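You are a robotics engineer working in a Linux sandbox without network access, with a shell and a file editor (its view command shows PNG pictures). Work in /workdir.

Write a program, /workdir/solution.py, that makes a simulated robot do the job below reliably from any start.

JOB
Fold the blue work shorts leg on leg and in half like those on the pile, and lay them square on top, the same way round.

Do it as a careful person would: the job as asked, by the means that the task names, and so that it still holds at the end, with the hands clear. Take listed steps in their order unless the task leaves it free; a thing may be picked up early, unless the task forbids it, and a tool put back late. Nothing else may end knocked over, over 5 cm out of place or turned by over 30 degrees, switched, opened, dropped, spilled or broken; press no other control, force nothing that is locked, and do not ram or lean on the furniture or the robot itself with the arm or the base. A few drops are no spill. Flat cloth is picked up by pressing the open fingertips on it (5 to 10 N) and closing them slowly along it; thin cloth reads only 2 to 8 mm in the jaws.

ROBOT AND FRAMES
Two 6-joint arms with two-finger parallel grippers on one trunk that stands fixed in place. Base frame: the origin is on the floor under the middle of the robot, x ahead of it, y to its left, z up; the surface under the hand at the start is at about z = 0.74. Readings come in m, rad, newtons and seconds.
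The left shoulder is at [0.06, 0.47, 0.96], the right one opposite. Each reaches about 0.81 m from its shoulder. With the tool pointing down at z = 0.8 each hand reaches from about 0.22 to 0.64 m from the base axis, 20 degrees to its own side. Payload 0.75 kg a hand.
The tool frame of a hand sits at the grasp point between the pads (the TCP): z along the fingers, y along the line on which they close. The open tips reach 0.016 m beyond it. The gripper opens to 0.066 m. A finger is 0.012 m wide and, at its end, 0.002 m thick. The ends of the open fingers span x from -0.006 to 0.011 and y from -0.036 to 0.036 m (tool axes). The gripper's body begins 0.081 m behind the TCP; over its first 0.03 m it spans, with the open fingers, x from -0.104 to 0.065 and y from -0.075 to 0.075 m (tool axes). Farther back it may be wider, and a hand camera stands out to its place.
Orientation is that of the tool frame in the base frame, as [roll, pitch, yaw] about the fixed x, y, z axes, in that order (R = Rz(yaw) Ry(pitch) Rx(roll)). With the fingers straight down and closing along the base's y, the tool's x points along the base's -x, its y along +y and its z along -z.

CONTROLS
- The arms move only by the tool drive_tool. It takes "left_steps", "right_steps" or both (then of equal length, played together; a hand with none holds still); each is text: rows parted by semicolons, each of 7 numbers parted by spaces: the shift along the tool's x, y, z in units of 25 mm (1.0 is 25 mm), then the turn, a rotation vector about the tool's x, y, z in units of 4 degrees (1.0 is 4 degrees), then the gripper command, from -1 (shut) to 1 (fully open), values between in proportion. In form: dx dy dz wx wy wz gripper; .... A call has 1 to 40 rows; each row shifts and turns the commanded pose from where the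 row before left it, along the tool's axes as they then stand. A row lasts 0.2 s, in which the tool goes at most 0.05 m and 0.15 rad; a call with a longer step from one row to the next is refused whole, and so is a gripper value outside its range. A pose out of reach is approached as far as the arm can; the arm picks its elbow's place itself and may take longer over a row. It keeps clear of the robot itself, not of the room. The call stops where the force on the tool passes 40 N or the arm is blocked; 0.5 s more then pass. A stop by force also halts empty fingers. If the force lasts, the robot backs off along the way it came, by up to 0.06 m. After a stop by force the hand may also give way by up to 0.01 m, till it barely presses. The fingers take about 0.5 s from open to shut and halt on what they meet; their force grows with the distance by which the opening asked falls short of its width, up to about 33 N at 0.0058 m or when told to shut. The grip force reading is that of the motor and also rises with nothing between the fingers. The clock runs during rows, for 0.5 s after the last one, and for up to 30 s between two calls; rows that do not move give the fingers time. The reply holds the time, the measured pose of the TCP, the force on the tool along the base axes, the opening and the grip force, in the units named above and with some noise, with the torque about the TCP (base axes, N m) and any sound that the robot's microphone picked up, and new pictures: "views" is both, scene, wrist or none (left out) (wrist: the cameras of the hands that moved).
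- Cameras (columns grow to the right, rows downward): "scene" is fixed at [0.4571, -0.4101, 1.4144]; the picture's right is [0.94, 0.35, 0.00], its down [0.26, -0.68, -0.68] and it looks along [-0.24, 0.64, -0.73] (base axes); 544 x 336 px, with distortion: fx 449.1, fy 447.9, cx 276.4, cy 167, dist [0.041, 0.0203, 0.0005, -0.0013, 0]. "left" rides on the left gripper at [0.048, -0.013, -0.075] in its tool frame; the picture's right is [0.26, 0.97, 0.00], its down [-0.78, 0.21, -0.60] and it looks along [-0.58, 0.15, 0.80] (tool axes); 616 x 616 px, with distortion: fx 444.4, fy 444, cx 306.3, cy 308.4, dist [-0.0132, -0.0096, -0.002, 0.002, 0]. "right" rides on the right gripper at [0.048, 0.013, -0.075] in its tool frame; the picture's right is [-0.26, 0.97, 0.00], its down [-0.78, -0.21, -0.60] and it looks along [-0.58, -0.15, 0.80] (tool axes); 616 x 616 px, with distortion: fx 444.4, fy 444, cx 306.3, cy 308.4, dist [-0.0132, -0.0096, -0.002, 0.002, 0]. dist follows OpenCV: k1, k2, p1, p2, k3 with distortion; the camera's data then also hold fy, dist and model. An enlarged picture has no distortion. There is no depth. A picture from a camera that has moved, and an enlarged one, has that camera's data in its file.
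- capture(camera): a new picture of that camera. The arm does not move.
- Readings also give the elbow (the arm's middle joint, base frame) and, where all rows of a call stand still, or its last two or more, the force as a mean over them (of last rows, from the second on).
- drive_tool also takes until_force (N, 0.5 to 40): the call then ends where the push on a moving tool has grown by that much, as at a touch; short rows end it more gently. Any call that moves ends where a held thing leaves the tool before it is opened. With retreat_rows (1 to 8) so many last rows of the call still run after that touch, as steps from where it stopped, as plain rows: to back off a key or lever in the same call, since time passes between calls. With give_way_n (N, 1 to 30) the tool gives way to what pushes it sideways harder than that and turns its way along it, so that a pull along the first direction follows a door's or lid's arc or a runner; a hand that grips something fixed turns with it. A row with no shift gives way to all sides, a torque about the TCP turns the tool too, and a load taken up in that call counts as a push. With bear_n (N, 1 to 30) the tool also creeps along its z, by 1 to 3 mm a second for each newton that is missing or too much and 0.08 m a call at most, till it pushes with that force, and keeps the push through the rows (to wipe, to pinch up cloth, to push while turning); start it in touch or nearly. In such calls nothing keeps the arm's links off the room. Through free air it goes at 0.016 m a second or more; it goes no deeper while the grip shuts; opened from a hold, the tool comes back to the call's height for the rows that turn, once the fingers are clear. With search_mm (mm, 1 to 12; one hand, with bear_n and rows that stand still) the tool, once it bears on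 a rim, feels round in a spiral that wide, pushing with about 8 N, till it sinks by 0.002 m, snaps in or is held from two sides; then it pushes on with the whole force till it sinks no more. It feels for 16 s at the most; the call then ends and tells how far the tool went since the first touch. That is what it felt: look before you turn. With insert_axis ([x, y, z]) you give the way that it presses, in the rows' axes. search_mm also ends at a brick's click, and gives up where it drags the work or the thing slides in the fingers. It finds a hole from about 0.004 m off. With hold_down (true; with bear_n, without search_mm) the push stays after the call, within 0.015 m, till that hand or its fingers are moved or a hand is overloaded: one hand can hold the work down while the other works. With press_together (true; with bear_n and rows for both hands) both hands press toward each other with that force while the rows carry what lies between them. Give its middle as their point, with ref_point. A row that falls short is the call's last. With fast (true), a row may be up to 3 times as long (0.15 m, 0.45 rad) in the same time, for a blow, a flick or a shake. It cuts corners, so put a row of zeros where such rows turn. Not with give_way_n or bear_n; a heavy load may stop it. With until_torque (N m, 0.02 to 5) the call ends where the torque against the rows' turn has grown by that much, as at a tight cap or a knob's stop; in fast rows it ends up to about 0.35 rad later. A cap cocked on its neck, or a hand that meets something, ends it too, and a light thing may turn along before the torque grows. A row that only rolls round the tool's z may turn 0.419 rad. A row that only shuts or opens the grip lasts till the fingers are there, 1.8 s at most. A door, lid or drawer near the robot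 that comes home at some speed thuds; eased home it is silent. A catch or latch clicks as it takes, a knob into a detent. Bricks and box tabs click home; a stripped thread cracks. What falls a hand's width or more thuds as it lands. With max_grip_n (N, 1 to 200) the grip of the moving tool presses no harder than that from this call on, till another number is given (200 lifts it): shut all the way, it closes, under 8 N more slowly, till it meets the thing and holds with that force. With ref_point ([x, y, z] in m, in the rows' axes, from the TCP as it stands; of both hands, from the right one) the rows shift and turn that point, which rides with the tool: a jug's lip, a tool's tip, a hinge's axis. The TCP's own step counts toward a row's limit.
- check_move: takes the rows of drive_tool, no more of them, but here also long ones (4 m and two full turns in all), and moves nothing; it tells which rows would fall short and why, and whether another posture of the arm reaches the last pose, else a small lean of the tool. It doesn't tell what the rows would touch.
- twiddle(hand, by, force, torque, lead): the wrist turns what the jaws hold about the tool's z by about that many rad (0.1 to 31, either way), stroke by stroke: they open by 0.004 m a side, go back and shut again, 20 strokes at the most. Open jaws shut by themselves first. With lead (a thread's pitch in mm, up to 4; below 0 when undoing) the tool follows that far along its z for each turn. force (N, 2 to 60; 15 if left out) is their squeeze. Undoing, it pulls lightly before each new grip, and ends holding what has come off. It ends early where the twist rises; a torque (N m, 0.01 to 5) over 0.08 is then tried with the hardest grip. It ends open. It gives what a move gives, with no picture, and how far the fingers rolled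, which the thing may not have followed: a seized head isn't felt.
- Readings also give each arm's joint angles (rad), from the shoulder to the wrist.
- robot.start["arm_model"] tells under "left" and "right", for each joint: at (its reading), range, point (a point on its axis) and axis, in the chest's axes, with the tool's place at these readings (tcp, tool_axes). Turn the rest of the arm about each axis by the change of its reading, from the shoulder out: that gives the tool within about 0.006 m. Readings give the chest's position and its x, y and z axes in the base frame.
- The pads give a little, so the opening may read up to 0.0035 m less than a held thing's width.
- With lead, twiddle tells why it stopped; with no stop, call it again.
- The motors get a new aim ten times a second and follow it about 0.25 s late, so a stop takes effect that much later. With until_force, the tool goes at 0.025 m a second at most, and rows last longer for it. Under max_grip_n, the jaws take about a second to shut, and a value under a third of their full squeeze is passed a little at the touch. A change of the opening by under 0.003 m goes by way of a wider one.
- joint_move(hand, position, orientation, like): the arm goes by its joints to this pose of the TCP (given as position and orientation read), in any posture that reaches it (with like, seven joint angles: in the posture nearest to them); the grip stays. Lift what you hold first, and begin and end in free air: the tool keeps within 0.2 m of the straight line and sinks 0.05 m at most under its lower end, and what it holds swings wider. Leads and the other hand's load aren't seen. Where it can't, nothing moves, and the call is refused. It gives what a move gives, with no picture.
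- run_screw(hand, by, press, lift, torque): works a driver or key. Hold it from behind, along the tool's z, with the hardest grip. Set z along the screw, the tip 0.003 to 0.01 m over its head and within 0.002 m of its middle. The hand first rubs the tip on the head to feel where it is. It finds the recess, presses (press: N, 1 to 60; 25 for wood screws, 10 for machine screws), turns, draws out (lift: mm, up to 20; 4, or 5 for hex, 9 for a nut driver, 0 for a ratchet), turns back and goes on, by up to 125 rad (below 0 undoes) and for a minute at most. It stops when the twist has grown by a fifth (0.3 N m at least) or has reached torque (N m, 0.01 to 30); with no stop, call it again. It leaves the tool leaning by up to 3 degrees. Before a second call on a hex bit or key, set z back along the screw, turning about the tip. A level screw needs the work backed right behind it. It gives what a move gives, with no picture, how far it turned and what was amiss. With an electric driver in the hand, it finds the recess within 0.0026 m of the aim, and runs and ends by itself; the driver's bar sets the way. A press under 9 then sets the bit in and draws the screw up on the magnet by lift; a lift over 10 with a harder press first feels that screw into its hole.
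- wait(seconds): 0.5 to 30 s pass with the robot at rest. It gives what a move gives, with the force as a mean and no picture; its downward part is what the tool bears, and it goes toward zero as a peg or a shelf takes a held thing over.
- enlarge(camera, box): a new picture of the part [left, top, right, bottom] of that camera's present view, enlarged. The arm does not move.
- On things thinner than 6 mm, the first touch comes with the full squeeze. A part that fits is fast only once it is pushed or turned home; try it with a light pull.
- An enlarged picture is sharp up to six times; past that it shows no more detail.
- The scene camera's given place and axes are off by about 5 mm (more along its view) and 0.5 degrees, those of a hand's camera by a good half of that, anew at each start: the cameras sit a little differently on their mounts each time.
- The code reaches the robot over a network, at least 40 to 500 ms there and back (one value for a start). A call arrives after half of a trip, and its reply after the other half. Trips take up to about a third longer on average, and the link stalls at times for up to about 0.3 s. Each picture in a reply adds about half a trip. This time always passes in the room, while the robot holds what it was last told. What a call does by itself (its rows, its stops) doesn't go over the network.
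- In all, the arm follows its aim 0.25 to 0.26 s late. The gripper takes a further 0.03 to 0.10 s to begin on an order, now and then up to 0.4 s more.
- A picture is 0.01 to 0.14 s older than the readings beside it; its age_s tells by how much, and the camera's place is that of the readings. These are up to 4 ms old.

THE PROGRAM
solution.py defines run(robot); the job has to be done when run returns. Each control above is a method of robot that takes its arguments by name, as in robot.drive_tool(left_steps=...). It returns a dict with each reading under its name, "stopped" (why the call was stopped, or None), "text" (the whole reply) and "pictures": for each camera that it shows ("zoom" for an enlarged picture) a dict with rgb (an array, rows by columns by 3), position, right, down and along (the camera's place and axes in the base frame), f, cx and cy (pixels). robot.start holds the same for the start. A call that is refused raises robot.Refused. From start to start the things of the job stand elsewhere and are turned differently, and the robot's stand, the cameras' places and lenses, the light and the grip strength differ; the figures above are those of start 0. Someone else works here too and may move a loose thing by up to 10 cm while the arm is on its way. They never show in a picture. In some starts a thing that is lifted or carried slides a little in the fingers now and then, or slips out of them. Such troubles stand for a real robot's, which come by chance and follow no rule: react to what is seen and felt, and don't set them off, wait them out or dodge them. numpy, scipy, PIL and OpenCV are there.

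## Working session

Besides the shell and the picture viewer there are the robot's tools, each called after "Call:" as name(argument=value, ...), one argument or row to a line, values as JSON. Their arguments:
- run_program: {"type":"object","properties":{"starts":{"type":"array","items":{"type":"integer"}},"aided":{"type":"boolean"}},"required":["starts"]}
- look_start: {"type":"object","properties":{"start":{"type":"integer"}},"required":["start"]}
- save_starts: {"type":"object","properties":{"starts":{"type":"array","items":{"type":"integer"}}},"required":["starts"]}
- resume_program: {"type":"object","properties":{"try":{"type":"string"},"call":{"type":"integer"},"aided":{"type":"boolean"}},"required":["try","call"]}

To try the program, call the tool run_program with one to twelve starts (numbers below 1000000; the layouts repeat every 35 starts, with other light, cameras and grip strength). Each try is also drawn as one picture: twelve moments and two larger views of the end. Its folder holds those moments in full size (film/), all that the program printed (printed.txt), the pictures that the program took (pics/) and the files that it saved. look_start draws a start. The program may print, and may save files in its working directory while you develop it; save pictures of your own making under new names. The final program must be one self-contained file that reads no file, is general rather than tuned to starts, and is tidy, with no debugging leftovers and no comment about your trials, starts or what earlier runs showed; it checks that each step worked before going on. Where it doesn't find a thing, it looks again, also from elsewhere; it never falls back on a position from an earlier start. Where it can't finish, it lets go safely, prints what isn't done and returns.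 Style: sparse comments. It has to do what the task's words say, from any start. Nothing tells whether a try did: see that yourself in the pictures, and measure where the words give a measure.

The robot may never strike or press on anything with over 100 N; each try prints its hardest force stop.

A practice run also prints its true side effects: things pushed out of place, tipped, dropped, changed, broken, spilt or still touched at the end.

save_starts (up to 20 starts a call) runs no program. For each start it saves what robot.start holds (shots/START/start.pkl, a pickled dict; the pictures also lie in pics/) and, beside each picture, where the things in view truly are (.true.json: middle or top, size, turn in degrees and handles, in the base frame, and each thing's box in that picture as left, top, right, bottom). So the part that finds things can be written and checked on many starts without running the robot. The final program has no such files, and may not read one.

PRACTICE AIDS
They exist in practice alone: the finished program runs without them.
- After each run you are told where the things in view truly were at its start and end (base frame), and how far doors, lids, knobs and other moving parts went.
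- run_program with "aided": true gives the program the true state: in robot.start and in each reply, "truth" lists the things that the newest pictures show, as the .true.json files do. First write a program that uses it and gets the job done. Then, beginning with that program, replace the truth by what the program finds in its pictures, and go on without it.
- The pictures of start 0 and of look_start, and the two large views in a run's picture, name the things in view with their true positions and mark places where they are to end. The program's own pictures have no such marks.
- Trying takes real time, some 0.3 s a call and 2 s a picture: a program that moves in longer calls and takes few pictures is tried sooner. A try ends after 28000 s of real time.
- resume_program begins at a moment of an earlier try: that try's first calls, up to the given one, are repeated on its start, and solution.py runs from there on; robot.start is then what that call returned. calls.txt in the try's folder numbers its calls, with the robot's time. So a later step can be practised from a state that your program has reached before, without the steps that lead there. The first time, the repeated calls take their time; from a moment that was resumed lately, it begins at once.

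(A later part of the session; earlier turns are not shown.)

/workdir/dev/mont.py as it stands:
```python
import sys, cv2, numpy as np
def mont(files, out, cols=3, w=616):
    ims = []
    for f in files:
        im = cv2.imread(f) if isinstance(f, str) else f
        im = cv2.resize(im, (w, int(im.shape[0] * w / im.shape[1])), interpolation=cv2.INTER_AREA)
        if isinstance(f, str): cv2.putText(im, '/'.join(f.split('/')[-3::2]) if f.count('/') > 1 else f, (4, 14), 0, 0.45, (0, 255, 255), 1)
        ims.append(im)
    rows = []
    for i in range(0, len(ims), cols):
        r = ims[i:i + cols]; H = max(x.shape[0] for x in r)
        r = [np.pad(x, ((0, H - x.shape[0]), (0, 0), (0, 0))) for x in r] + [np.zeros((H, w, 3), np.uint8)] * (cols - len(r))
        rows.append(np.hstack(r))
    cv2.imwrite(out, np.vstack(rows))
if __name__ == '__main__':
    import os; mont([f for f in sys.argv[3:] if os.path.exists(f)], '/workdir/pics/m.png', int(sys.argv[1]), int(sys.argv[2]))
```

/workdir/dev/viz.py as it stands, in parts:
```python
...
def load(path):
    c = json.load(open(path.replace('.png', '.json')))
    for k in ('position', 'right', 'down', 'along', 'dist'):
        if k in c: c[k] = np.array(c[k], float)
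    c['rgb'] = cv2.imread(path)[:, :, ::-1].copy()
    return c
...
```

```bash
cd /workdir; cat dev/zoom.py; echo ------; cat dev/tow.py; echo ------; cat dev/raw.py; echo -----; cat v2/fake.py; ls runs/018_start10; cat runs/018_start10/log.txt | head -150
```

```text
"""python3 dev/zoom.py RUN KEY GROUP (u0,u1,v0,v1) Z starts: mosaics in the frame KEEP[KEY]"""
import sys; sys.path.insert(0,'/workdir/dev')
from mos import *
def framed(S,rs,E,pose,box,res,z,names=('left','right')):
    us=np.arange(box[1],box[0],-res); vs=np.arange(box[3],box[2],-res); G=S.place(pose,np.stack(np.meshgrid(us,vs,indexing='ij'),-1))
    best=np.full(G.shape[:2],-9.0); out=np.zeros(G.shape[:2]+(3,),'u1')
    for r in rs:
        for n in r['pictures']:
            if n not in names: continue
            v=S.View(n,r); im=v.sample(E,r['pictures'][n]['rgb'],G,z); o,_=v.camera(E)
            score=-np.linalg.norm(G-o[:2],axis=-1)/(o[2]-z)-5*(cv2.dilate((im.max(-1)<60).astype('u1'),np.ones((9,9),'u1'))); score[im.max(-1)==0]=-9
            m=score>best; out[m]=im[m][:,::-1]; best[m]=score[m]
    out=np.clip(out*1.25,0,255).astype('u1')
    for x in np.arange(np.ceil(box[0]*10)/10,box[1],0.1): r=int(round((box[1]-x)/res)); out[r:r+1,::8]=(0,255,0)
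    for y in np.arange(np.ceil(box[2]*10)/10,box[3],0.1): r=int(round((box[3]-y)/res)); out[::8,r:r+1]=(0,255,0)
    return out
SETS={'strip':((-0.28,0.28,-0.35,0.03),0.748),'bundl':((-0.06,0.28,-0.35,0.03),0.752),'targe':((-0.08,0.28,-0.36,0.06),0.78)}
if __name__=='__main__':
    S=module('/workdir/solution.py'); run,keys=sys.argv[1:3]; res=float(os.environ.get('RES',0.0012)); ims=[]
    for s in sys.argv[3:] or sorted((d.split('start')[-1] for d in glob.glob(f'/workdir/runs/{run}_start*')),key=int):
        C,K=pics(f'/workdir/runs/{run}_start{s}'); P=K['pics']
        for key in keys.split(','):
            if key not in K.get('looks',{}): continue
            box,z=SETS[key[:5]]; pose,idx=K['looks'][key]
            im=framed(S,[P[i][2] for i in idx],K['errors'],pose,box,res,z)
            if key[:5]=='targe':
                q=S.PILE-K['on']; cv2.polylines(im,[np.round(np.c_[(box[3]-q[:,1])/res,(box[1]-q[:,0])/res]).astype('i4')],True,(0,0,255),1)
            cv2.putText(im,s+key[6:],(5,20),0,0.7,(0,0,0),2); ims.append(im)
    mont(ims,'/workdir/pics/m.png',int(os.environ.get('COLS',6)),ims[0].shape[1])
------
import sys; sys.path.insert(0,'/workdir/dev')
from mos import *
S=module('/workdir/solution.py'); run=sys.argv[1]; ims=[]; sel=eval(sys.argv[2]); res=float(os.environ.get('RES',0.0013))
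for s in sys.argv[3:]:
    C,K=pics(f'/workdir/runs/{run}_start{s}'); P=K['pics']; E=K['errors']; T=K['target']
    c=S.place(T,(0.12,-0.08)); box=(c[0]-0.22,c[0]+0.24,c[1]-0.3,c[1]+0.32)
    for k in sel:
        rs=[P[i][2] for i in (k if isinstance(k,tuple) else (k,))]
        im=mosaic(S,rs,E,box,res=res,z=0.778 if isinstance(k,tuple) else 0.765,names=('right',) if isinstance(k,tuple) else ('left',))
        px=lambda q:np.round(np.c_[(box[3]-q[:,1])/res,(box[1]-q[:,0])/res]).astype('i4')
        cv2.polylines(im,[px(S.place(T,S.PILE-K['on']))],True,(0,0,255),1)
        r=rs[0]; p=np.array(r['right_position']); 
        if not isinstance(k,tuple): cv2.circle(im,tuple(map(int,px(p[None,:2])[0])),5,(0,255,255),1)
        cv2.putText(im,s,(30,20),0,0.7,(0,255,255),2); ims.append(im[:350,:475])
mont(ims,'/workdir/pics/m.png',len(sel),475)
------
"""python3 dev/raw.py RUN START SEL names cols width"""
import sys; sys.path.insert(0, '/workdir/dev')
from mos import *
run, starts, sel, names = sys.argv[1:5]; ims = []
for s in starts.split(','):
    C, K = pics(f'/workdir/runs/{run}_start{s}'); print(s, [(i, n, t) for i, (n, t, _) in enumerate(K['pics'])])
    for n, tag, r in eval("K['pics']" + sel):
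        for nm in names.split(','):
            if nm in r['pictures']:
                im = r['pictures'][nm]['rgb'][:, :, ::-1].copy(); cv2.putText(im, f'{s} #{n} {tag} {nm}', (5, 20), 0, 0.7, (0, 255, 255), 2); ims.append(im)
mont(ims, '/workdir/pics/m.png', int(sys.argv[5]), int(sys.argv[6]))
-----
"""kinematic dry run: python3 v2/fake.py START [file]"""
import sys,re
src=open('/workdir/dev/fake2.py').read().split("if __name__")[0]
src=src.replace("(70, 90, 140), shift=3)","(60, 90, 145) if abs(z - 0.76) < 1e-6 else (80, 100, 150), shift=3)")
exec(src)
n=int(sys.argv[1]); r=Rb(n)
T=[t for f in ('scene','right') for t in json.load(open(f'/workdir/shots/{n}/pics/000_{f}.true.json'))['things'] if 'folded' in t['name']]
PILES = {31: (0.493, -0.474, -5), 20: (0.353, -0.455, -2), 11: (0.35, -0.556, 3), 24: (0.441, -0.443, -17), 17: (0.427, -0.542, -7), 7: (0.431, -0.457, 2), 26: (0.384, -0.674, -22), 12: (0.448, -0.525, 2), 21: (0.364, -0.574, 17), 19: (0.426, -0.558, -6), 10: (0.419, -0.563, 12), 3: (0.447, -0.527, -13), 9:(0.343,-0.44,5),27:(0.405,-0.664,2),4:(0.38,-0.532,17)}
p=PILES.get(n,(0.41,-0.5,0)); PP=(S.place(np.array([p[0],p[1],np.radians(p[2])]),S.PILE),0.76); r.polys.insert(0,PP)
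def show(o,pose,z): r.polys=[PP,(S.place(pose,o),z)]
def after(name,fn):
    f=getattr(S,name)
    def g(*a,**k):
        out=f(*a,**k); fn(out,*a); return out
    setattr(S,name,g)
after('shift',lambda out,*a:show(S.FLAT,out[0],0.743))
after('take_hem',lambda out,*a:show(S.FOLDED,np.array([0.415,0.185,0.35]),0.743))
after('hang_and_lay',lambda out,*a:show(S.BUNDLE,out,0.752))
after('tow',lambda out,rig,pose,grip,target,*a:show(S.BUNDLE,target,0.784))
_say=S.say
def say(*a):
    if a[0]=='TOW': show(S.BUNDLE,a[4],0.754)
    _say(*a)
S.say=say
S.run(r); os.system("grep -E 'OUT|LOW' log.txt | head -6")
calls.txt
film
film.png
log.pkl
log.txt
pics
printed.txt
solution.py
{'ul': 0.13, 'ls': 1.0, 'rs': 0.925, 'tilt': 0.4, 'hv': -0.24, 'h': 0.105, 'level': 0.004, 'roll': -0.1, 'press': 4, 'u': 0.115, 'tf': 14, 'in': 0.046}
#1 [2.5] outlook l p=[0.359 0.202 1.082] e=[-1.  2.  2.] tilt=14 F=[-7.6, 6.2, -6.0] w=0.066
#1 [2.5] outlook r p=[ 0.358 -0.2    1.083] e=[-2. -0.  3.] tilt=14 F=[-6.1, -5.3, -4.9] w=0.0658
#2 [5.4] outlook l p=[0.498 0.151 1.021] e=[-2.  1.  1.] tilt=14 F=[-10.0, 6.9, -4.1] w=0.066
#2 [5.4] outlook r p=[ 0.498 -0.151  1.023] e=[-2. -1.  3.] tilt=14 F=[-9.5, -5.4, -3.7] w=0.0658
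#3 [9.1] outlook l p=[0.332 0.3   1.046] e=[ 2. -0. -4.] tilt=1 F=[5.6, -2.7, 2.6] w=0.066
#3 [9.1] outlook r p=[ 0.332 -0.3    1.047] e=[ 2.  0. -3.] tilt=1 F=[5.5, 3.6, 1.3] w=0.0658
#4 [12.3] outlook l p=[0.303 0.16  0.927] e=[ 3. -0.  7.] tilt=18 F=[1.6, -1.4, 3.6] w=0.066
#4 [12.3] outlook r p=[ 0.302 -0.16   0.927] e=[2. 0. 7.] tilt=18 F=[1.1, -0.1, 2.1] w=0.0658
SURVEY [ 0.424 -0.007  0.004] 0.254025 0.0 [ 0.3  0.4  0.1  0.1 -0.9 -4.2] [ 0.   0.6 -0.   0.8 -1.8  0.5]
#5 [18.1] look_down r p=[ 0.332 -0.516  1.11 ] e=[-4. -0. -2.] tilt=10 F=[-4.5, 0.8, -3.6] w=0.0658
PILE [ 0.424 -0.563  0.215] 1.08 0.068875 0.0
GRIP right [ 0.496 -0.226  0.74 ] 0.395 skew 0 tilt 0 force 10
GRIP left [0.541 0.208 0.74 ] 0.201 skew 0 tilt 0 force 10
#6 [21.9] approach r p=[ 0.506 -0.25   0.864] e=[-2.  1.  4.] tilt=1 F=[-6.3, -3.2, 0.0] w=0.054
#6 [21.9] approach l p=[0.551 0.224 0.863] e=[-2. -1.  3.] tilt=0 F=[-10.7, 5.1, -1.3] w=0.0401
APPROACH 0.0 3.5
#7 [23.6] approach r p=[ 0.51  -0.248  0.773] e=[2. 3. 8.] tilt=1 F=[1.1, 0.5, 2.9] w=0.054
#7 [23.6] approach l p=[0.553 0.223 0.773] e=[ 1. -3.  8.] tilt=0 F=[3.2, -1.5, 1.8] w=0.0401
#8 [25.5] pinch r p=[ 0.506 -0.25   0.736] e=[2. 3. 8.] tilt=1 F=[5.2, 1.6, 11.2] w=0.0542
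#8 [25.5] pinch l p=[0.552 0.223 0.738] e=[ 4. -4. 11.] tilt=1 F=[5.8, -3.4, 13.5] w=0.0401
   pressed {'right': ([-2.0, 1.0, -4.0], 11.2), 'left': ([-0.0, -2.0, -2.0], 13.5)}
#9 [28.9] pinch r p=[ 0.495 -0.224  0.737] e=[ 2. -2.  8.] tilt=1 F=[-5.0, -4.9, 6.0] w=0.008
#9 [28.9] pinch l p=[0.544 0.208 0.738] e=[6. 3. 9.] tilt=1 F=[-3.3, 4.7, 8.1] w=0.0023
   closed {'right': ([-4.0, 1.0, -3.0], 6.0, 0.008), 'left': ([1.0, 0.0, -2.0], 8.1, 0.0023)}
#10 [30.8] pinch r p=[ 0.488 -0.228  0.744] e=[-10.  -2. -16.] tilt=2 F=[0.5, 0.6, -4.6] w=0.0022
#10 [30.8] pinch l p=[0.536 0.21  0.741] e=[ -8.   3. -19.] tilt=2 F=[-0.3, -0.6, -3.5] w=0.0023
   lifted {'right': 0.0022, 'left': 0.0023}
#11 [34.0] shift r p=[ 0.601 -0.339  0.793] e=[-2.  3.  3.] tilt=1 F=[-1.1, 0.5, 1.7] w=0.0022
#11 [34.0] shift l p=[0.634 0.096 0.761] e=[-3.  3.  1.] tilt=28 F=[-10.4, 6.1, 1.9] w=0.0023
#12 [35.4] release r p=[ 0.601 -0.341  0.79 ] e=[-2.  1. -0.] tilt=1 F=[0.7, -0.2, 1.3] w=0.0301
#13 [37.0] release r p=[ 0.597 -0.342  0.836] e=[ -7.   0. -24.] tilt=3 F=[0.3, 0.5, -2.1] w=0.0301
#14 [40.1] take_hem r p=[ 0.307 -0.065  1.005] e=[-3. -5.  5.] tilt=5 F=[-5.2, -8.9, -2.8] w=0.0662
AFTER SHIFT [ 0.525 -0.123  0.024] 0.78 [0.278 0.188]
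GRIP right [0.303 0.169 0.74 ] 0.06 skew 0 tilt 34 force 9
#15 [43.3] take_hem r p=[0.284 0.172 0.776] e=[ 2. -3.  5.] tilt=34 F=[1.7, 1.2, 2.0] w=0.04
#16 [45.1] pinch r p=[0.281 0.176 0.74 ] e=[ 2.  6. 14.] tilt=35 F=[3.1, 3.5, 9.1] w=0.04
   pressed {'right': ([-1.0, 0.0, -6.0], 9.1)}
#17 [47.5] pinch r p=[0.299 0.181 0.741] e=[-6.  7. 15.] tilt=35 F=[-7.3, -10.8, 8.4] w=0.0024
   closed {'right': ([-3.0, 2.0, -5.0], 8.4, 0.0024)}
#18 [48.9] pinch r p=[0.297 0.173 0.742] e=[ -5.  -5. -24.] tilt=33 F=[7.0, 12.6, -4.2] w=0.0024
   lifted {'right': 0.0024}
#19 [55.8] fold l p=[0.546 0.262 1.021] e=[  0.   1. -21.] tilt=5 F=[-1.3, 0.3, -5.4] w=0.0023
#19 [55.8] fold r p=[0.206 0.227 1.119] e=[-1. -1. -4.] tilt=63 F=[-3.2, -10.8, -3.9] w=0.0025
#20 [58.6] fold l p=[0.551 0.19  0.924] e=[-0.  2.  5.] tilt=4 F=[-2.2, 1.0, 0.7] w=0.0023
#20 [58.6] fold r p=[0.226 0.069 0.969] e=[ -3.   1. -15.] tilt=32 F=[3.4, 9.4, 1.4] w=0.0025
TOP [0.395 0.163 0.445] {'left': 0.0023, 'right': 0.0025}
#21 [61.6] fold l p=[0.57  0.083 0.831] e=[-3.  5.  2.] tilt=18 F=[-10.0, 7.9, -0.4] w=0.0023
#21 [61.6] fold r p=[ 0.279 -0.108  0.866] e=[-2.  4.  7.] tilt=19 F=[0.8, 0.7, 0.1] w=0.0018
LATE [0.412 0.187 0.444]
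#22 [64.4] fold l p=[0.613 0.052 0.756] e=[-3.  5.  0.] tilt=32 F=[-11.0, 9.4, 2.5] w=0.0023
#22 [64.4] fold r p=[ 0.33  -0.152  0.764] e=[-2.  5.  6.] tilt=23 F=[0.8, 1.3, 2.2] w=0.0018
PLACED {'left': (array([ 0.124, -0.208]), array([0.119, 0.215]), 0.0023), 'right': (array([-0.219, -0.271]), array([-0.215,  0.298]), 0.0018)}
#23 [65.8] release r p=[ 0.329 -0.153  0.763] e=[-2.  4.  5.] tilt=23 F=[-2.3, -1.2, 1.9] w=0.0498
#24 [67.5] release r p=[ 0.304 -0.167  0.817] e=[ -7.  -1. -11.] tilt=23 F=[0.1, 0.5, -3.8] w=0.0498
#25 [68.9] release l p=[0.614 0.051 0.757] e=[-2.  3.  1.] tilt=32 F=[-8.2, 6.4, 0.9] w=0.0302
#26 [70.5] release l p=[0.61  0.054 0.797] e=[ -6.   6. -30.] tilt=30 F=[-0.5, 0.5, -3.2] w=0.0303
#27 [73.6] outlook l p=[0.401 0.249 1.06 ] e=[  3.   2. -10.] tilt=13 F=[8.2, -5.9, 3.1] w=0.066
#27 [73.6] outlook r p=[ 0.395 -0.144  1.071] e=[-3. -1.  1.] tilt=4 F=[-8.3, -8.1, -5.5] w=0.0658
#28 [76.5] outlook l p=[0.495 0.227 1.032] e=[-3.  4.  2.] tilt=10 F=[-10.1, 4.9, -4.2] w=0.066
#28 [76.5] outlook r p=[ 0.493 -0.065  1.034] e=[-5.  2.  4.] tilt=26 F=[-1.3, -0.8, 1.0] w=0.0658
LOCATE 13 [0.412 0.18  0.425] 1.48 [1067.25    0.      0.25]
GRIP left [0.436 0.147 0.74 ] 0.352 skew 0 tilt 17 force 15
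GRIP right [ 0.518 -0.035  0.74 ] 0.066 skew -0.3 tilt 26 force 15
#29 [81.5] approach l p=[0.442 0.142 0.861] e=[ 2.  4. -3.] tilt=17 F=[4.8, -4.0, 0.9] w=0.066
#29 [81.5] approach r p=[ 0.515 -0.024  0.871] e=[-2.  1.  6.] tilt=27 F=[2.0, 1.4, 2.6] w=0.0658
APPROACH 0.0 0.25
#30 [83.2] approach l p=[0.444 0.139 0.787] e=[4. 2. 9.] tilt=18 F=[2.6, -1.2, 1.6] w=0.066
#30 [83.2] approach r p=[ 0.516 -0.024  0.79 ] e=[-1.  1. 10.] tilt=26 F=[2.0, 1.8, 0.9] w=0.0658
#31 [85.0] pinch l p=[0.439 0.138 0.744] e=[ 5. -5. 18.] tilt=19 F=[3.3, 1.2, 17.8] w=0.0659
#31 [85.0] pinch r p=[ 0.516 -0.022  0.742] e=[ 5.  9. 24.] tilt=27 F=[5.8, 1.3, 17.6] w=0.0663
   pressed {'left': ([-1.0, 0.0, 1.0], 17.8), 'right': ([-1.0, 3.0, -3.0], 17.6)}
   !! stopped in row 7 (left hand): the held thing left the tool; the commanded pose is now the measured one
#32 [88.4] pinch l p=[0.437 0.136 0.744] e=[ 3. -6. 17.] tilt=19 F=[3.4, -1.6, 4.4] w=0.0246
#32 [88.4] pinch r p=[ 0.514 -0.019  0.743] e=[ 2. 11. 22.] tilt=28 F=[-3.3, -2.6, 2.3] w=0.0237
#33 [90.6] pinch l p=[0.44  0.136 0.744] e=[ 5. -6. 16.] tilt=19 F=[-6.5, 2.9, 11.8] w=0.0238
#33 [90.6] pinch r p=[ 0.514 -0.02   0.742] e=[ 3. 11. 21.] tilt=28 F=[-3.4, 0.5, 9.1] w=0.0239
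   pressed {'left': ([-0.0, -2.0, 0.0], 11.8), 'right': ([-2.0, 5.0, -3.0], 9.1)}
#34 [97.7] pinch l p=[0.441 0.136 0.744] e=[ 7. -6. 16.] tilt=19 F=[-0.6, 0.4, 13.5] w=0.0067
#34 [97.7] pinch r p=[ 0.515 -0.02   0.742] e=[ 3. 10. 21.] tilt=27 F=[1.6, 2.6, 10.5] w=0.0079
   closed {'left': ([1.0, -2.0, 0.0], 13.5, 0.0067), 'right': ([-2.0, 5.0, -3.0], 10.5, 0.0079)}
#35 [99.7] pinch l p=[0.435 0.139 0.793] e=[ -4.   2. -15.] tilt=16 F=[-0.3, -1.8, -3.5] w=0.0067
#35 [99.7] pinch r p=[ 0.506 -0.023  0.788] e=[-11.   2. -22.] tilt=25 F=[-1.1, 3.9, -3.7] w=0.0077
   lifted {'left': 0.0067, 'right': 0.0077}
LAY AT [ 0.242 -0.034 -0.02 ] pile [ 0.424 -0.563  0.215]
#36 [105.4] hang_and_lay l p=[ 0.499 -0.083  0.991] e=[-10.  -7.   1.] tilt=47 F=[-4.5, -2.0, -1.1] w=0.0063
#36 [105.4] hang_and_lay r p=[ 0.498 -0.267  0.985] e=[-7. 15. -5.] tilt=27 F=[6.1, 9.6, 0.8] w=0.0077
#37 [110.3] hang_and_lay l p=[ 0.273 -0.072  0.76 ] e=[ 4. -0. -4.] tilt=17 F=[5.1, -11.1, 2.6] w=0.0063
#37 [110.3] hang_and_lay r p=[ 0.268 -0.273  0.771] e=[3. 4. 7.] tilt=20 F=[-2.1, 0.5, 1.8] w=0.0037
#38 [116.3] release l p=[ 0.272 -0.07   0.759] e=[ 3.  1. -5.] tilt=17 F=[1.8, -2.3, 0.1] w=0.0308
#38 [116.3] release r p=[ 0.267 -0.274  0.77 ] e=[2. 3. 6.] tilt=20 F=[-2.5, -0.5, 1.2] w=0.0295
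#39 [117.9] release l p=[ 0.269 -0.064  0.812] e=[  0.   7. -22.] tilt=15 F=[-1.1, 2.3, -3.9] w=0.0308
#39 [117.9] release r p=[ 0.262 -0.278  0.83 ] e=[-3. -0. -4.] tilt=19 F=[-0.3, 0.0, -4.0] w=0.0295
#40 [120.4] outlook l p=[0.288 0.021 1.058] e=[ -0.  -0. -12.] tilt=5 F=[-2.9, 3.5, -5.2] w=0.066
#40 [120.4] outlook r p=[ 0.281 -0.37   1.071] e=[-7. -1.  1.] tilt=11 F=[-4.3, -1.5, -3.5] w=0.0658
#41 [123.2] outlook l p=[ 0.386 -0.002  1.036] e=[-2.  2.  6.] tilt=24 F=[-3.4, 4.0, -1.5] w=0.066
#41 [123.2] outlook r p=[ 0.385 -0.295  1.034] e=[-3. -2.  4.] tilt=19 F=[-6.3, -3.1, -3.3] w=0.0658
LOCATE 5 [ 0.253 -0.014  0.014] 0.5 [670.5    0.     6.25]
#42 [126.5] stack l p=[0.306 0.062 1.034] e=[  3.  -4. -12.] tilt=4 F=[5.9, -9.9, 3.3] w=0.066
#43 [128.9] look_down r p=[ 0.345 -0.557  1.102] e=[ -1.  -3. -10.] tilt=11 F=[0.9, -0.6, -3.4] w=0.0658
PILE [ 0.424 -0.564  0.213] 1.06 0.06432500000000001 0.0
EDGE 40 (0.115, -0.3) [0.019 0.022 0.027]
GRIP right [ 0.371 -0.288  0.74 ] 0.472 skew 0 tilt 0 force 14
#44 [132.3] approach r p=[ 0.373 -0.29   0.864] e=[-0. -2.  4.] tilt=1 F=[-4.3, -2.4, 1.9] w=0.0617
APPROACH 0.0 0.0
#45 [133.7] approach r p=[ 0.379 -0.287  0.785] e=[ 5.  1. 10.] tilt=1 F=[1.0, 0.1, 1.4] w=0.0617
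#46 [135.5] pinch r p=[ 0.374 -0.285  0.742] e=[ 5.  5. 11.] tilt=2 F=[4.6, 1.2, 13.5] w=0.0614
   pressed {'right': ([1.0, 3.0, 2.0], 13.5)}
#47 [143.3] pinch r p=[ 0.373 -0.284  0.741] e=[ 3.  7. 10.] tilt=2 F=[0.1, 2.9, 10.0] w=0.0056
   closed {'right': ([-1.0, 4.0, 1.0], 10.0, 0.0056)}
#48 [144.7] pinch r p=[ 0.365 -0.289  0.753] e=[-9. -1. -7.] tilt=1 F=[1.4, 2.0, -3.9] w=0.0051
   lifted {'right': 0.0051}
#49 [146.5] stack r p=[ 0.362 -0.269  0.793] e=[-9. -6. -7.] tilt=1 F=[1.0, -0.7, -5.2] w=0.005
   raised 0.005
#50 [148.1] stack r p=[ 0.372 -0.284  0.763] e=[-2.  4.  8.] tilt=1 F=[-0.3, 1.6, 2.2] w=0.005
#51 [151.3] spread r p=[ 0.37  -0.287  0.742] e=[-2.  3.  7.] tilt=2 F=[1.3, 1.3, 4.6] w=0.0615
#52 [153.1] spread r p=[ 0.365 -0.289  0.802] e=[-9. -1. -8.] tilt=1 F=[-0.4, 1.1, -4.5] w=0.0618
#53 [155.6] outlook l p=[0.294 0.037 1.071] e=[2. 2. 1.] tilt=4 F=[-4.7, 11.3, -6.9] w=0.066
#53 [155.6] outlook r p=[ 0.285 -0.356  1.063] e=[-6. -1. -7.] tilt=13 F=[0.4, 0.6, -3.6] w=0.0655
#54 [158.6] outlook l p=[0.392 0.011 1.036] e=[1. 1. 6.] tilt=22 F=[-2.0, 1.7, 0.7] w=0.066
#54 [158.6] outlook r p=[ 0.383 -0.283  1.034] e=[-8. -3.  4.] tilt=19 F=[-7.5, -2.0, -3.7] w=0.0655
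LOCATE 5 [ 0.26  -0.026 -0.038] 0.5 [658.75   2.5   16.  ]
#55 [162.0] stack l p=[0.315 0.046 1.034] e=[  3.  -4. -13.] tilt=4 F=[7.3, -12.2, 5.0] w=0.066
#56 [164.4] look_down r p=[ 0.339 -0.558  1.102] e=[ -8.  -2. -11.] tilt=11 F=[0.5, 0.3, -3.5] w=0.0655
PILE [ 0.424 -0.565  0.213] 1.04 0.06407500000000001 0.0
EDGE 36 (0.115, -0.3) [0.017 0.02  0.026]
GRIP right [ 0.369 -0.301  0.74 ] 0.457 skew 0 tilt 0 force 14
#57 [167.8] approach r p=[ 0.368 -0.302  0.865] e=[-3. -1.  5.] tilt=1 F=[-0.8, -0.7, 1.8] w=0.0618
APPROACH 0.5 3.5
#58 [169.1] approach r p=[ 0.371 -0.299  0.784] e=[0. 2. 9.] tilt=1 F=[0.7, -0.1, 1.5] w=0.0618
#59 [170.9] pinch r p=[ 0.37  -0.3    0.742] e=[ 3.  4. 11.] tilt=2 F=[2.2, 1.4, 7.8] w=0.0619
   pressed {'right': ([-1.0, 1.0, 2.0], 7.8)}
#60 [179.0] pinch r p=[ 0.37  -0.298  0.741] e=[ 4.  6. 12.] tilt=3 F=[2.4, 4.9, 13.1] w=0.0076
   closed {'right': ([-1.0, 3.0, 1.0], 13.1, 0.0076)}
#61 [180.9] pinch r p=[ 0.362 -0.306  0.754] e=[-9. -4. -6.] tilt=1 F=[-0.1, 0.6, -4.2] w=0.0034
   lifted {'right': 0.0034}
#62 [182.7] stack r p=[ 0.36  -0.283  0.792] e=[-10.  -6.  -8.] tilt=1 F=[-0.6, 0.4, -4.6] w=0.0034
   raised 0.0034
#63 [184.2] stack r p=[ 0.369 -0.299  0.762] e=[-3.  2.  7.] tilt=1 F=[0.8, 0.7, 3.1] w=0.0034
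#64 [192.5] spread r p=[ 0.367 -0.301  0.74 ] e=[-2.  1.  5.] tilt=1 F=[1.6, -0.4, 3.4] w=0.0614
#65 [194.1] spread r p=[ 0.36  -0.306  0.804] e=[-11.  -4.  -6.] tilt=1 F=[-1.4, 0.1, -3.4] w=0.0614
#66 [196.6] outlook l p=[0.295 0.015 1.057] e=[  4.  -2. -13.] tilt=6 F=[6.7, -11.9, 6.7] w=0.066
#66 [196.6] outlook r p=[ 0.284 -0.376  1.065] e=[-6. -4. -5.] tilt=13 F=[0.4, 0.6, -3.3] w=0.0655
#67 [199.5] outlook l p=[ 0.391 -0.007  1.036] e=[0. 1. 6.] tilt=25 F=[2.4, -1.4, 3.4] w=0.066
#67 [199.5] outlook r p=[ 0.382 -0.302  1.033] e=[-8. -4.  3.] tilt=19 F=[-6.4, -2.9, -3.2] w=0.0655
LOCATE 5 [ 0.264 -0.038 -0.073] 0.54 [655.75   5.75  12.75]
#68 [202.8] stack l p=[0.312 0.046 1.035] e=[  3.  -3. -13.] tilt=1 F=[6.7, -11.0, 4.0] w=0.066
#69 [205.2] look_down r p=[ 0.341 -0.56   1.102] e=[ -6.  -4. -10.] tilt=11 F=[-0.2, 0.0, -2.9] w=0.0655
PILE [ 0.424 -0.564  0.215] 1.0 0.0637 0.0
EDGE 57 (0.115, -0.3) [0.016 0.021 0.074]
```

View /workdir/runs/018_start11/film.png

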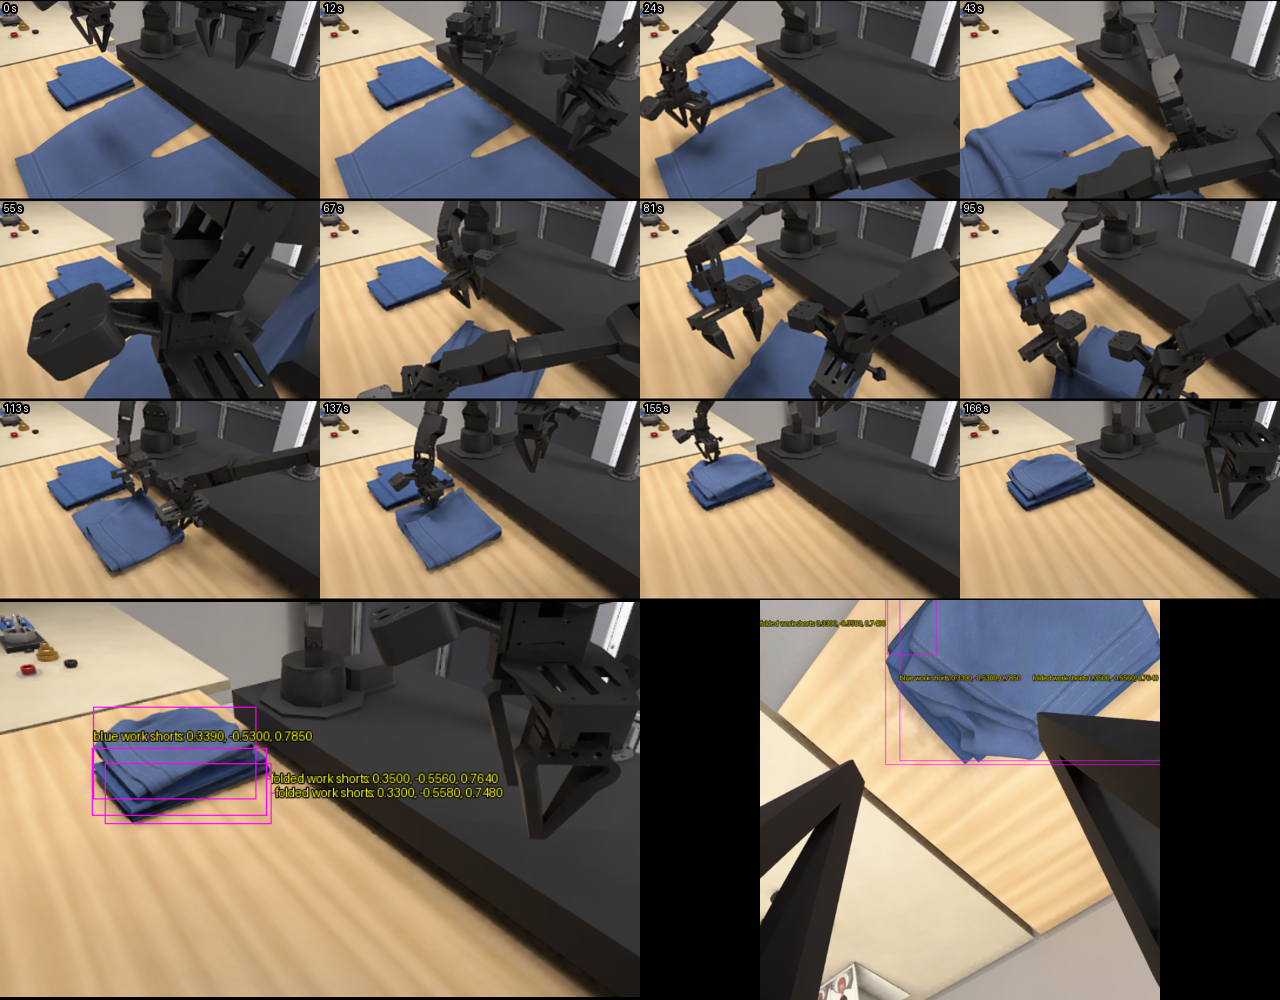

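```bash
cd /workdir; cat runs/018_start11/calls.txt | cut -c1-150 | head -70; cat runs/018_start11/printed.txt; python3 - <<'E'
import json
for f in ('scene',):
    print(json.dumps(json.load(open(f'shots/11/pics/000_{f}.true.json')),indent=0)[:2500].replace('\n',' '))
E
```

```text
1 2.5 s drive_tool
2 5.3 s drive_tool
3 9.0 s drive_tool
4 12.1 s drive_tool
5 18.0 s drive_tool
6 21.6 s drive_tool
7 23.4 s drive_tool
8 25.3 s drive_tool
9 28.1 s drive_tool
10 29.6 s drive_tool
11 32.6 s drive_tool
12 35.0 s drive_tool
13 36.6 s drive_tool
14 39.9 s drive_tool
15 42.8 s drive_tool
16 44.6 s drive_tool
17 47.1 s drive_tool
18 48.5 s drive_tool
19 55.3 s drive_tool
20 58.0 s drive_tool
21 61.2 s drive_tool
22 64.0 s drive_tool
23 65.6 s drive_tool
24 67.2 s drive_tool
25 68.8 s drive_tool
26 70.4 s drive_tool
27 73.5 s drive_tool
28 76.5 s drive_tool
29 81.1 s drive_tool
30 82.7 s drive_tool
31 84.5 s drive_tool
32 88.5 s drive_tool
33 89.8 s drive_tool
34 93.1 s drive_tool
35 95.1 s drive_tool
36 100.8 s drive_tool
37 105.7 s drive_tool
38 113.1 s drive_tool
39 114.8 s drive_tool
40 117.3 s drive_tool
41 120.2 s drive_tool
42 123.5 s drive_tool
43 125.9 s drive_tool
44 129.2 s drive_tool
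45 130.6 s drive_tool
46 132.4 s drive_tool
47 136.8 s drive_tool
48 138.2 s drive_tool
49 140.1 s drive_tool
50 144.2 s drive_tool
51 147.1 s drive_tool
52 150.5 s drive_tool
53 152.0 s drive_tool
54 155.3 s drive_tool
55 157.1 s drive_tool
56 159.5 s drive_tool
57 162.0 s drive_tool
58 164.0 s drive_tool
59 166.2 s drive_tool
Done: the shorts lie on the pile, 1.0 cm off and turned -2 degrees.
{ "time_s": 0.0, "things": [ { "name": "blue work shorts", "centre": [ 0.418, -0.06, 0.743 ], "corners": [ [ 0.18, -0.377, 0.746 ], [ 0.659, -0.255, 0.75 ], [ 0.66, 0.138, 0.746 ], [ 0.18, 0.257, 0.746 ] ], "top_z": 0.757, "box": [ 23, 143, 510, 341 ] }, { "name": "folded work shorts", "centre": [ 0.35, -0.556, 0.764 ], "size": [ 0.317, 0.278, 0.016 ], "yaw": -87.0, "tilt": 0, "foot_top_z": [ 0.756, 0.772 ], "box": [ 78, 93, 226, 181 ] }, { "name": "folded work shorts", "centre": [ 0.33, -0.558, 0.748 ], "size": [ 0.317, 0.278, 0.016 ], "yaw": -90.0, "tilt": 0, "foot_top_z": [ 0.737, 0.758 ], "box": [ 89, 137, 230, 188 ] } ] }
```

```bash
cd /workdir; COLS=6 RES=0.0012 python3 dev/zoom.py 018 strip,bundle0,target 10 11 21 24 27 4 9 31; ls runs | grep 017; cat dev/mos.py | head -60
```

```text
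017_start109
017_start145
017_start181
017_start219
017_start259
017_start298
017_start337
017_start35
017_start377
017_start406
017_start446
017_start72
"""python3 dev/mos.py RUN [last N picture calls] [starts...]: calibrated top-down mosaics -> pics/m.png"""
import sys, glob, pickle, importlib.util, numpy as np, cv2, os
sys.path.insert(0, '/workdir/dev')
from mont import mont
def module(d):
    cwd = os.getcwd(); os.makedirs('/tmp/fk', exist_ok=True); os.chdir('/tmp/fk')
    spec = importlib.util.spec_from_file_location('s', d); S = importlib.util.module_from_spec(spec); spec.loader.exec_module(S); os.chdir(cwd); return S
def pics(d):
    CALLS, KEEP = pickle.load(open(d + '/log.pkl', 'rb'))
    for n, tag, r in KEEP['pics']:
        for p in r['pictures'].values(): p['rgb'] = cv2.imdecode(p['rgb'], 1)
    return CALLS, KEEP
def mosaic(S, replies, errors, box=(0.12, 0.8, -0.3, 0.4), res=0.0015, z=0.746, names=('left', 'right'), grid=True):
    xs = np.arange(box[1], box[0], -res); ys = np.arange(box[3], box[2], -res); G = np.stack(np.meshgrid(xs, ys, indexing='ij'), -1)
    best = np.full(G.shape[:2], -9.0); out = np.zeros(G.shape[:2] + (3,), 'u1')
    for r in replies:
        for n in r['pictures']:
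            if n not in names: continue
            v = S.View(n, r); rgb = r['pictures'][n]['rgb']; im = v.sample(errors, rgb, G, z); o, _ = v.camera(errors)
            score = -np.linalg.norm(G - o[:2], axis=-1) / (o[2] - z) - 5 * (cv2.dilate((im.max(-1) < 60).astype('u1'), np.ones((9, 9), 'u1')))
            score[im.max(-1) == 0] = -9
            m = score > best; out[m] = im[m][:, ::-1]; best[m] = score[m]
    if grid:
        for x in np.arange(np.ceil(box[0] * 10) / 10, box[1], 0.1):
            r = int(round((box[1] - x) / res)); out[r:r + 1, ::6] = (0, 255, 0); cv2.putText(out, f'{x:.1f}', (0, r), 0, 0.4, (0, 255, 0))
        for y in np.arange(np.ceil(box[2] * 10) / 10, box[3], 0.1):
            r = int(round((box[3] - y) / res)); out[::6, r:r + 1] = (0, 255, 0); cv2.putText(out, f'{y:.1f}', (r, out.shape[0] - 3), 0, 0.4, (0, 255, 0))
    return out
if __name__ == '__main__':
    run, sel = sys.argv[1], sys.argv[2]; ims = []
    ds = [f'/workdir/runs/{run}_start{s}' for s in sys.argv[3:]] or sorted(glob.glob(f'/workdir/runs/{run}_start*'))
    S = module('/workdir/solution.py')
    box = eval(os.environ.get('BOX', '(0.12, 0.8, -0.3, 0.4)'))
    for d in ds:
        if not os.path.exists(d + '/log.pkl'): continue
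        C, K = pics(d); rs = [r for _, _, r in eval("K['pics']" + sel)]
        im = mosaic(S, rs, K['errors'], box, z=float(os.environ.get('Z', 0.746)), res=float(os.environ.get('RES', 0.0015))); cv2.putText(im, d.split('start')[-1], (30, 20), 0, 0.7, (0, 255, 255), 2); ims.append(im)
    mont(ims, '/workdir/pics/m.png', int(os.environ.get('COLS', 4)), ims[0].shape[1])
```

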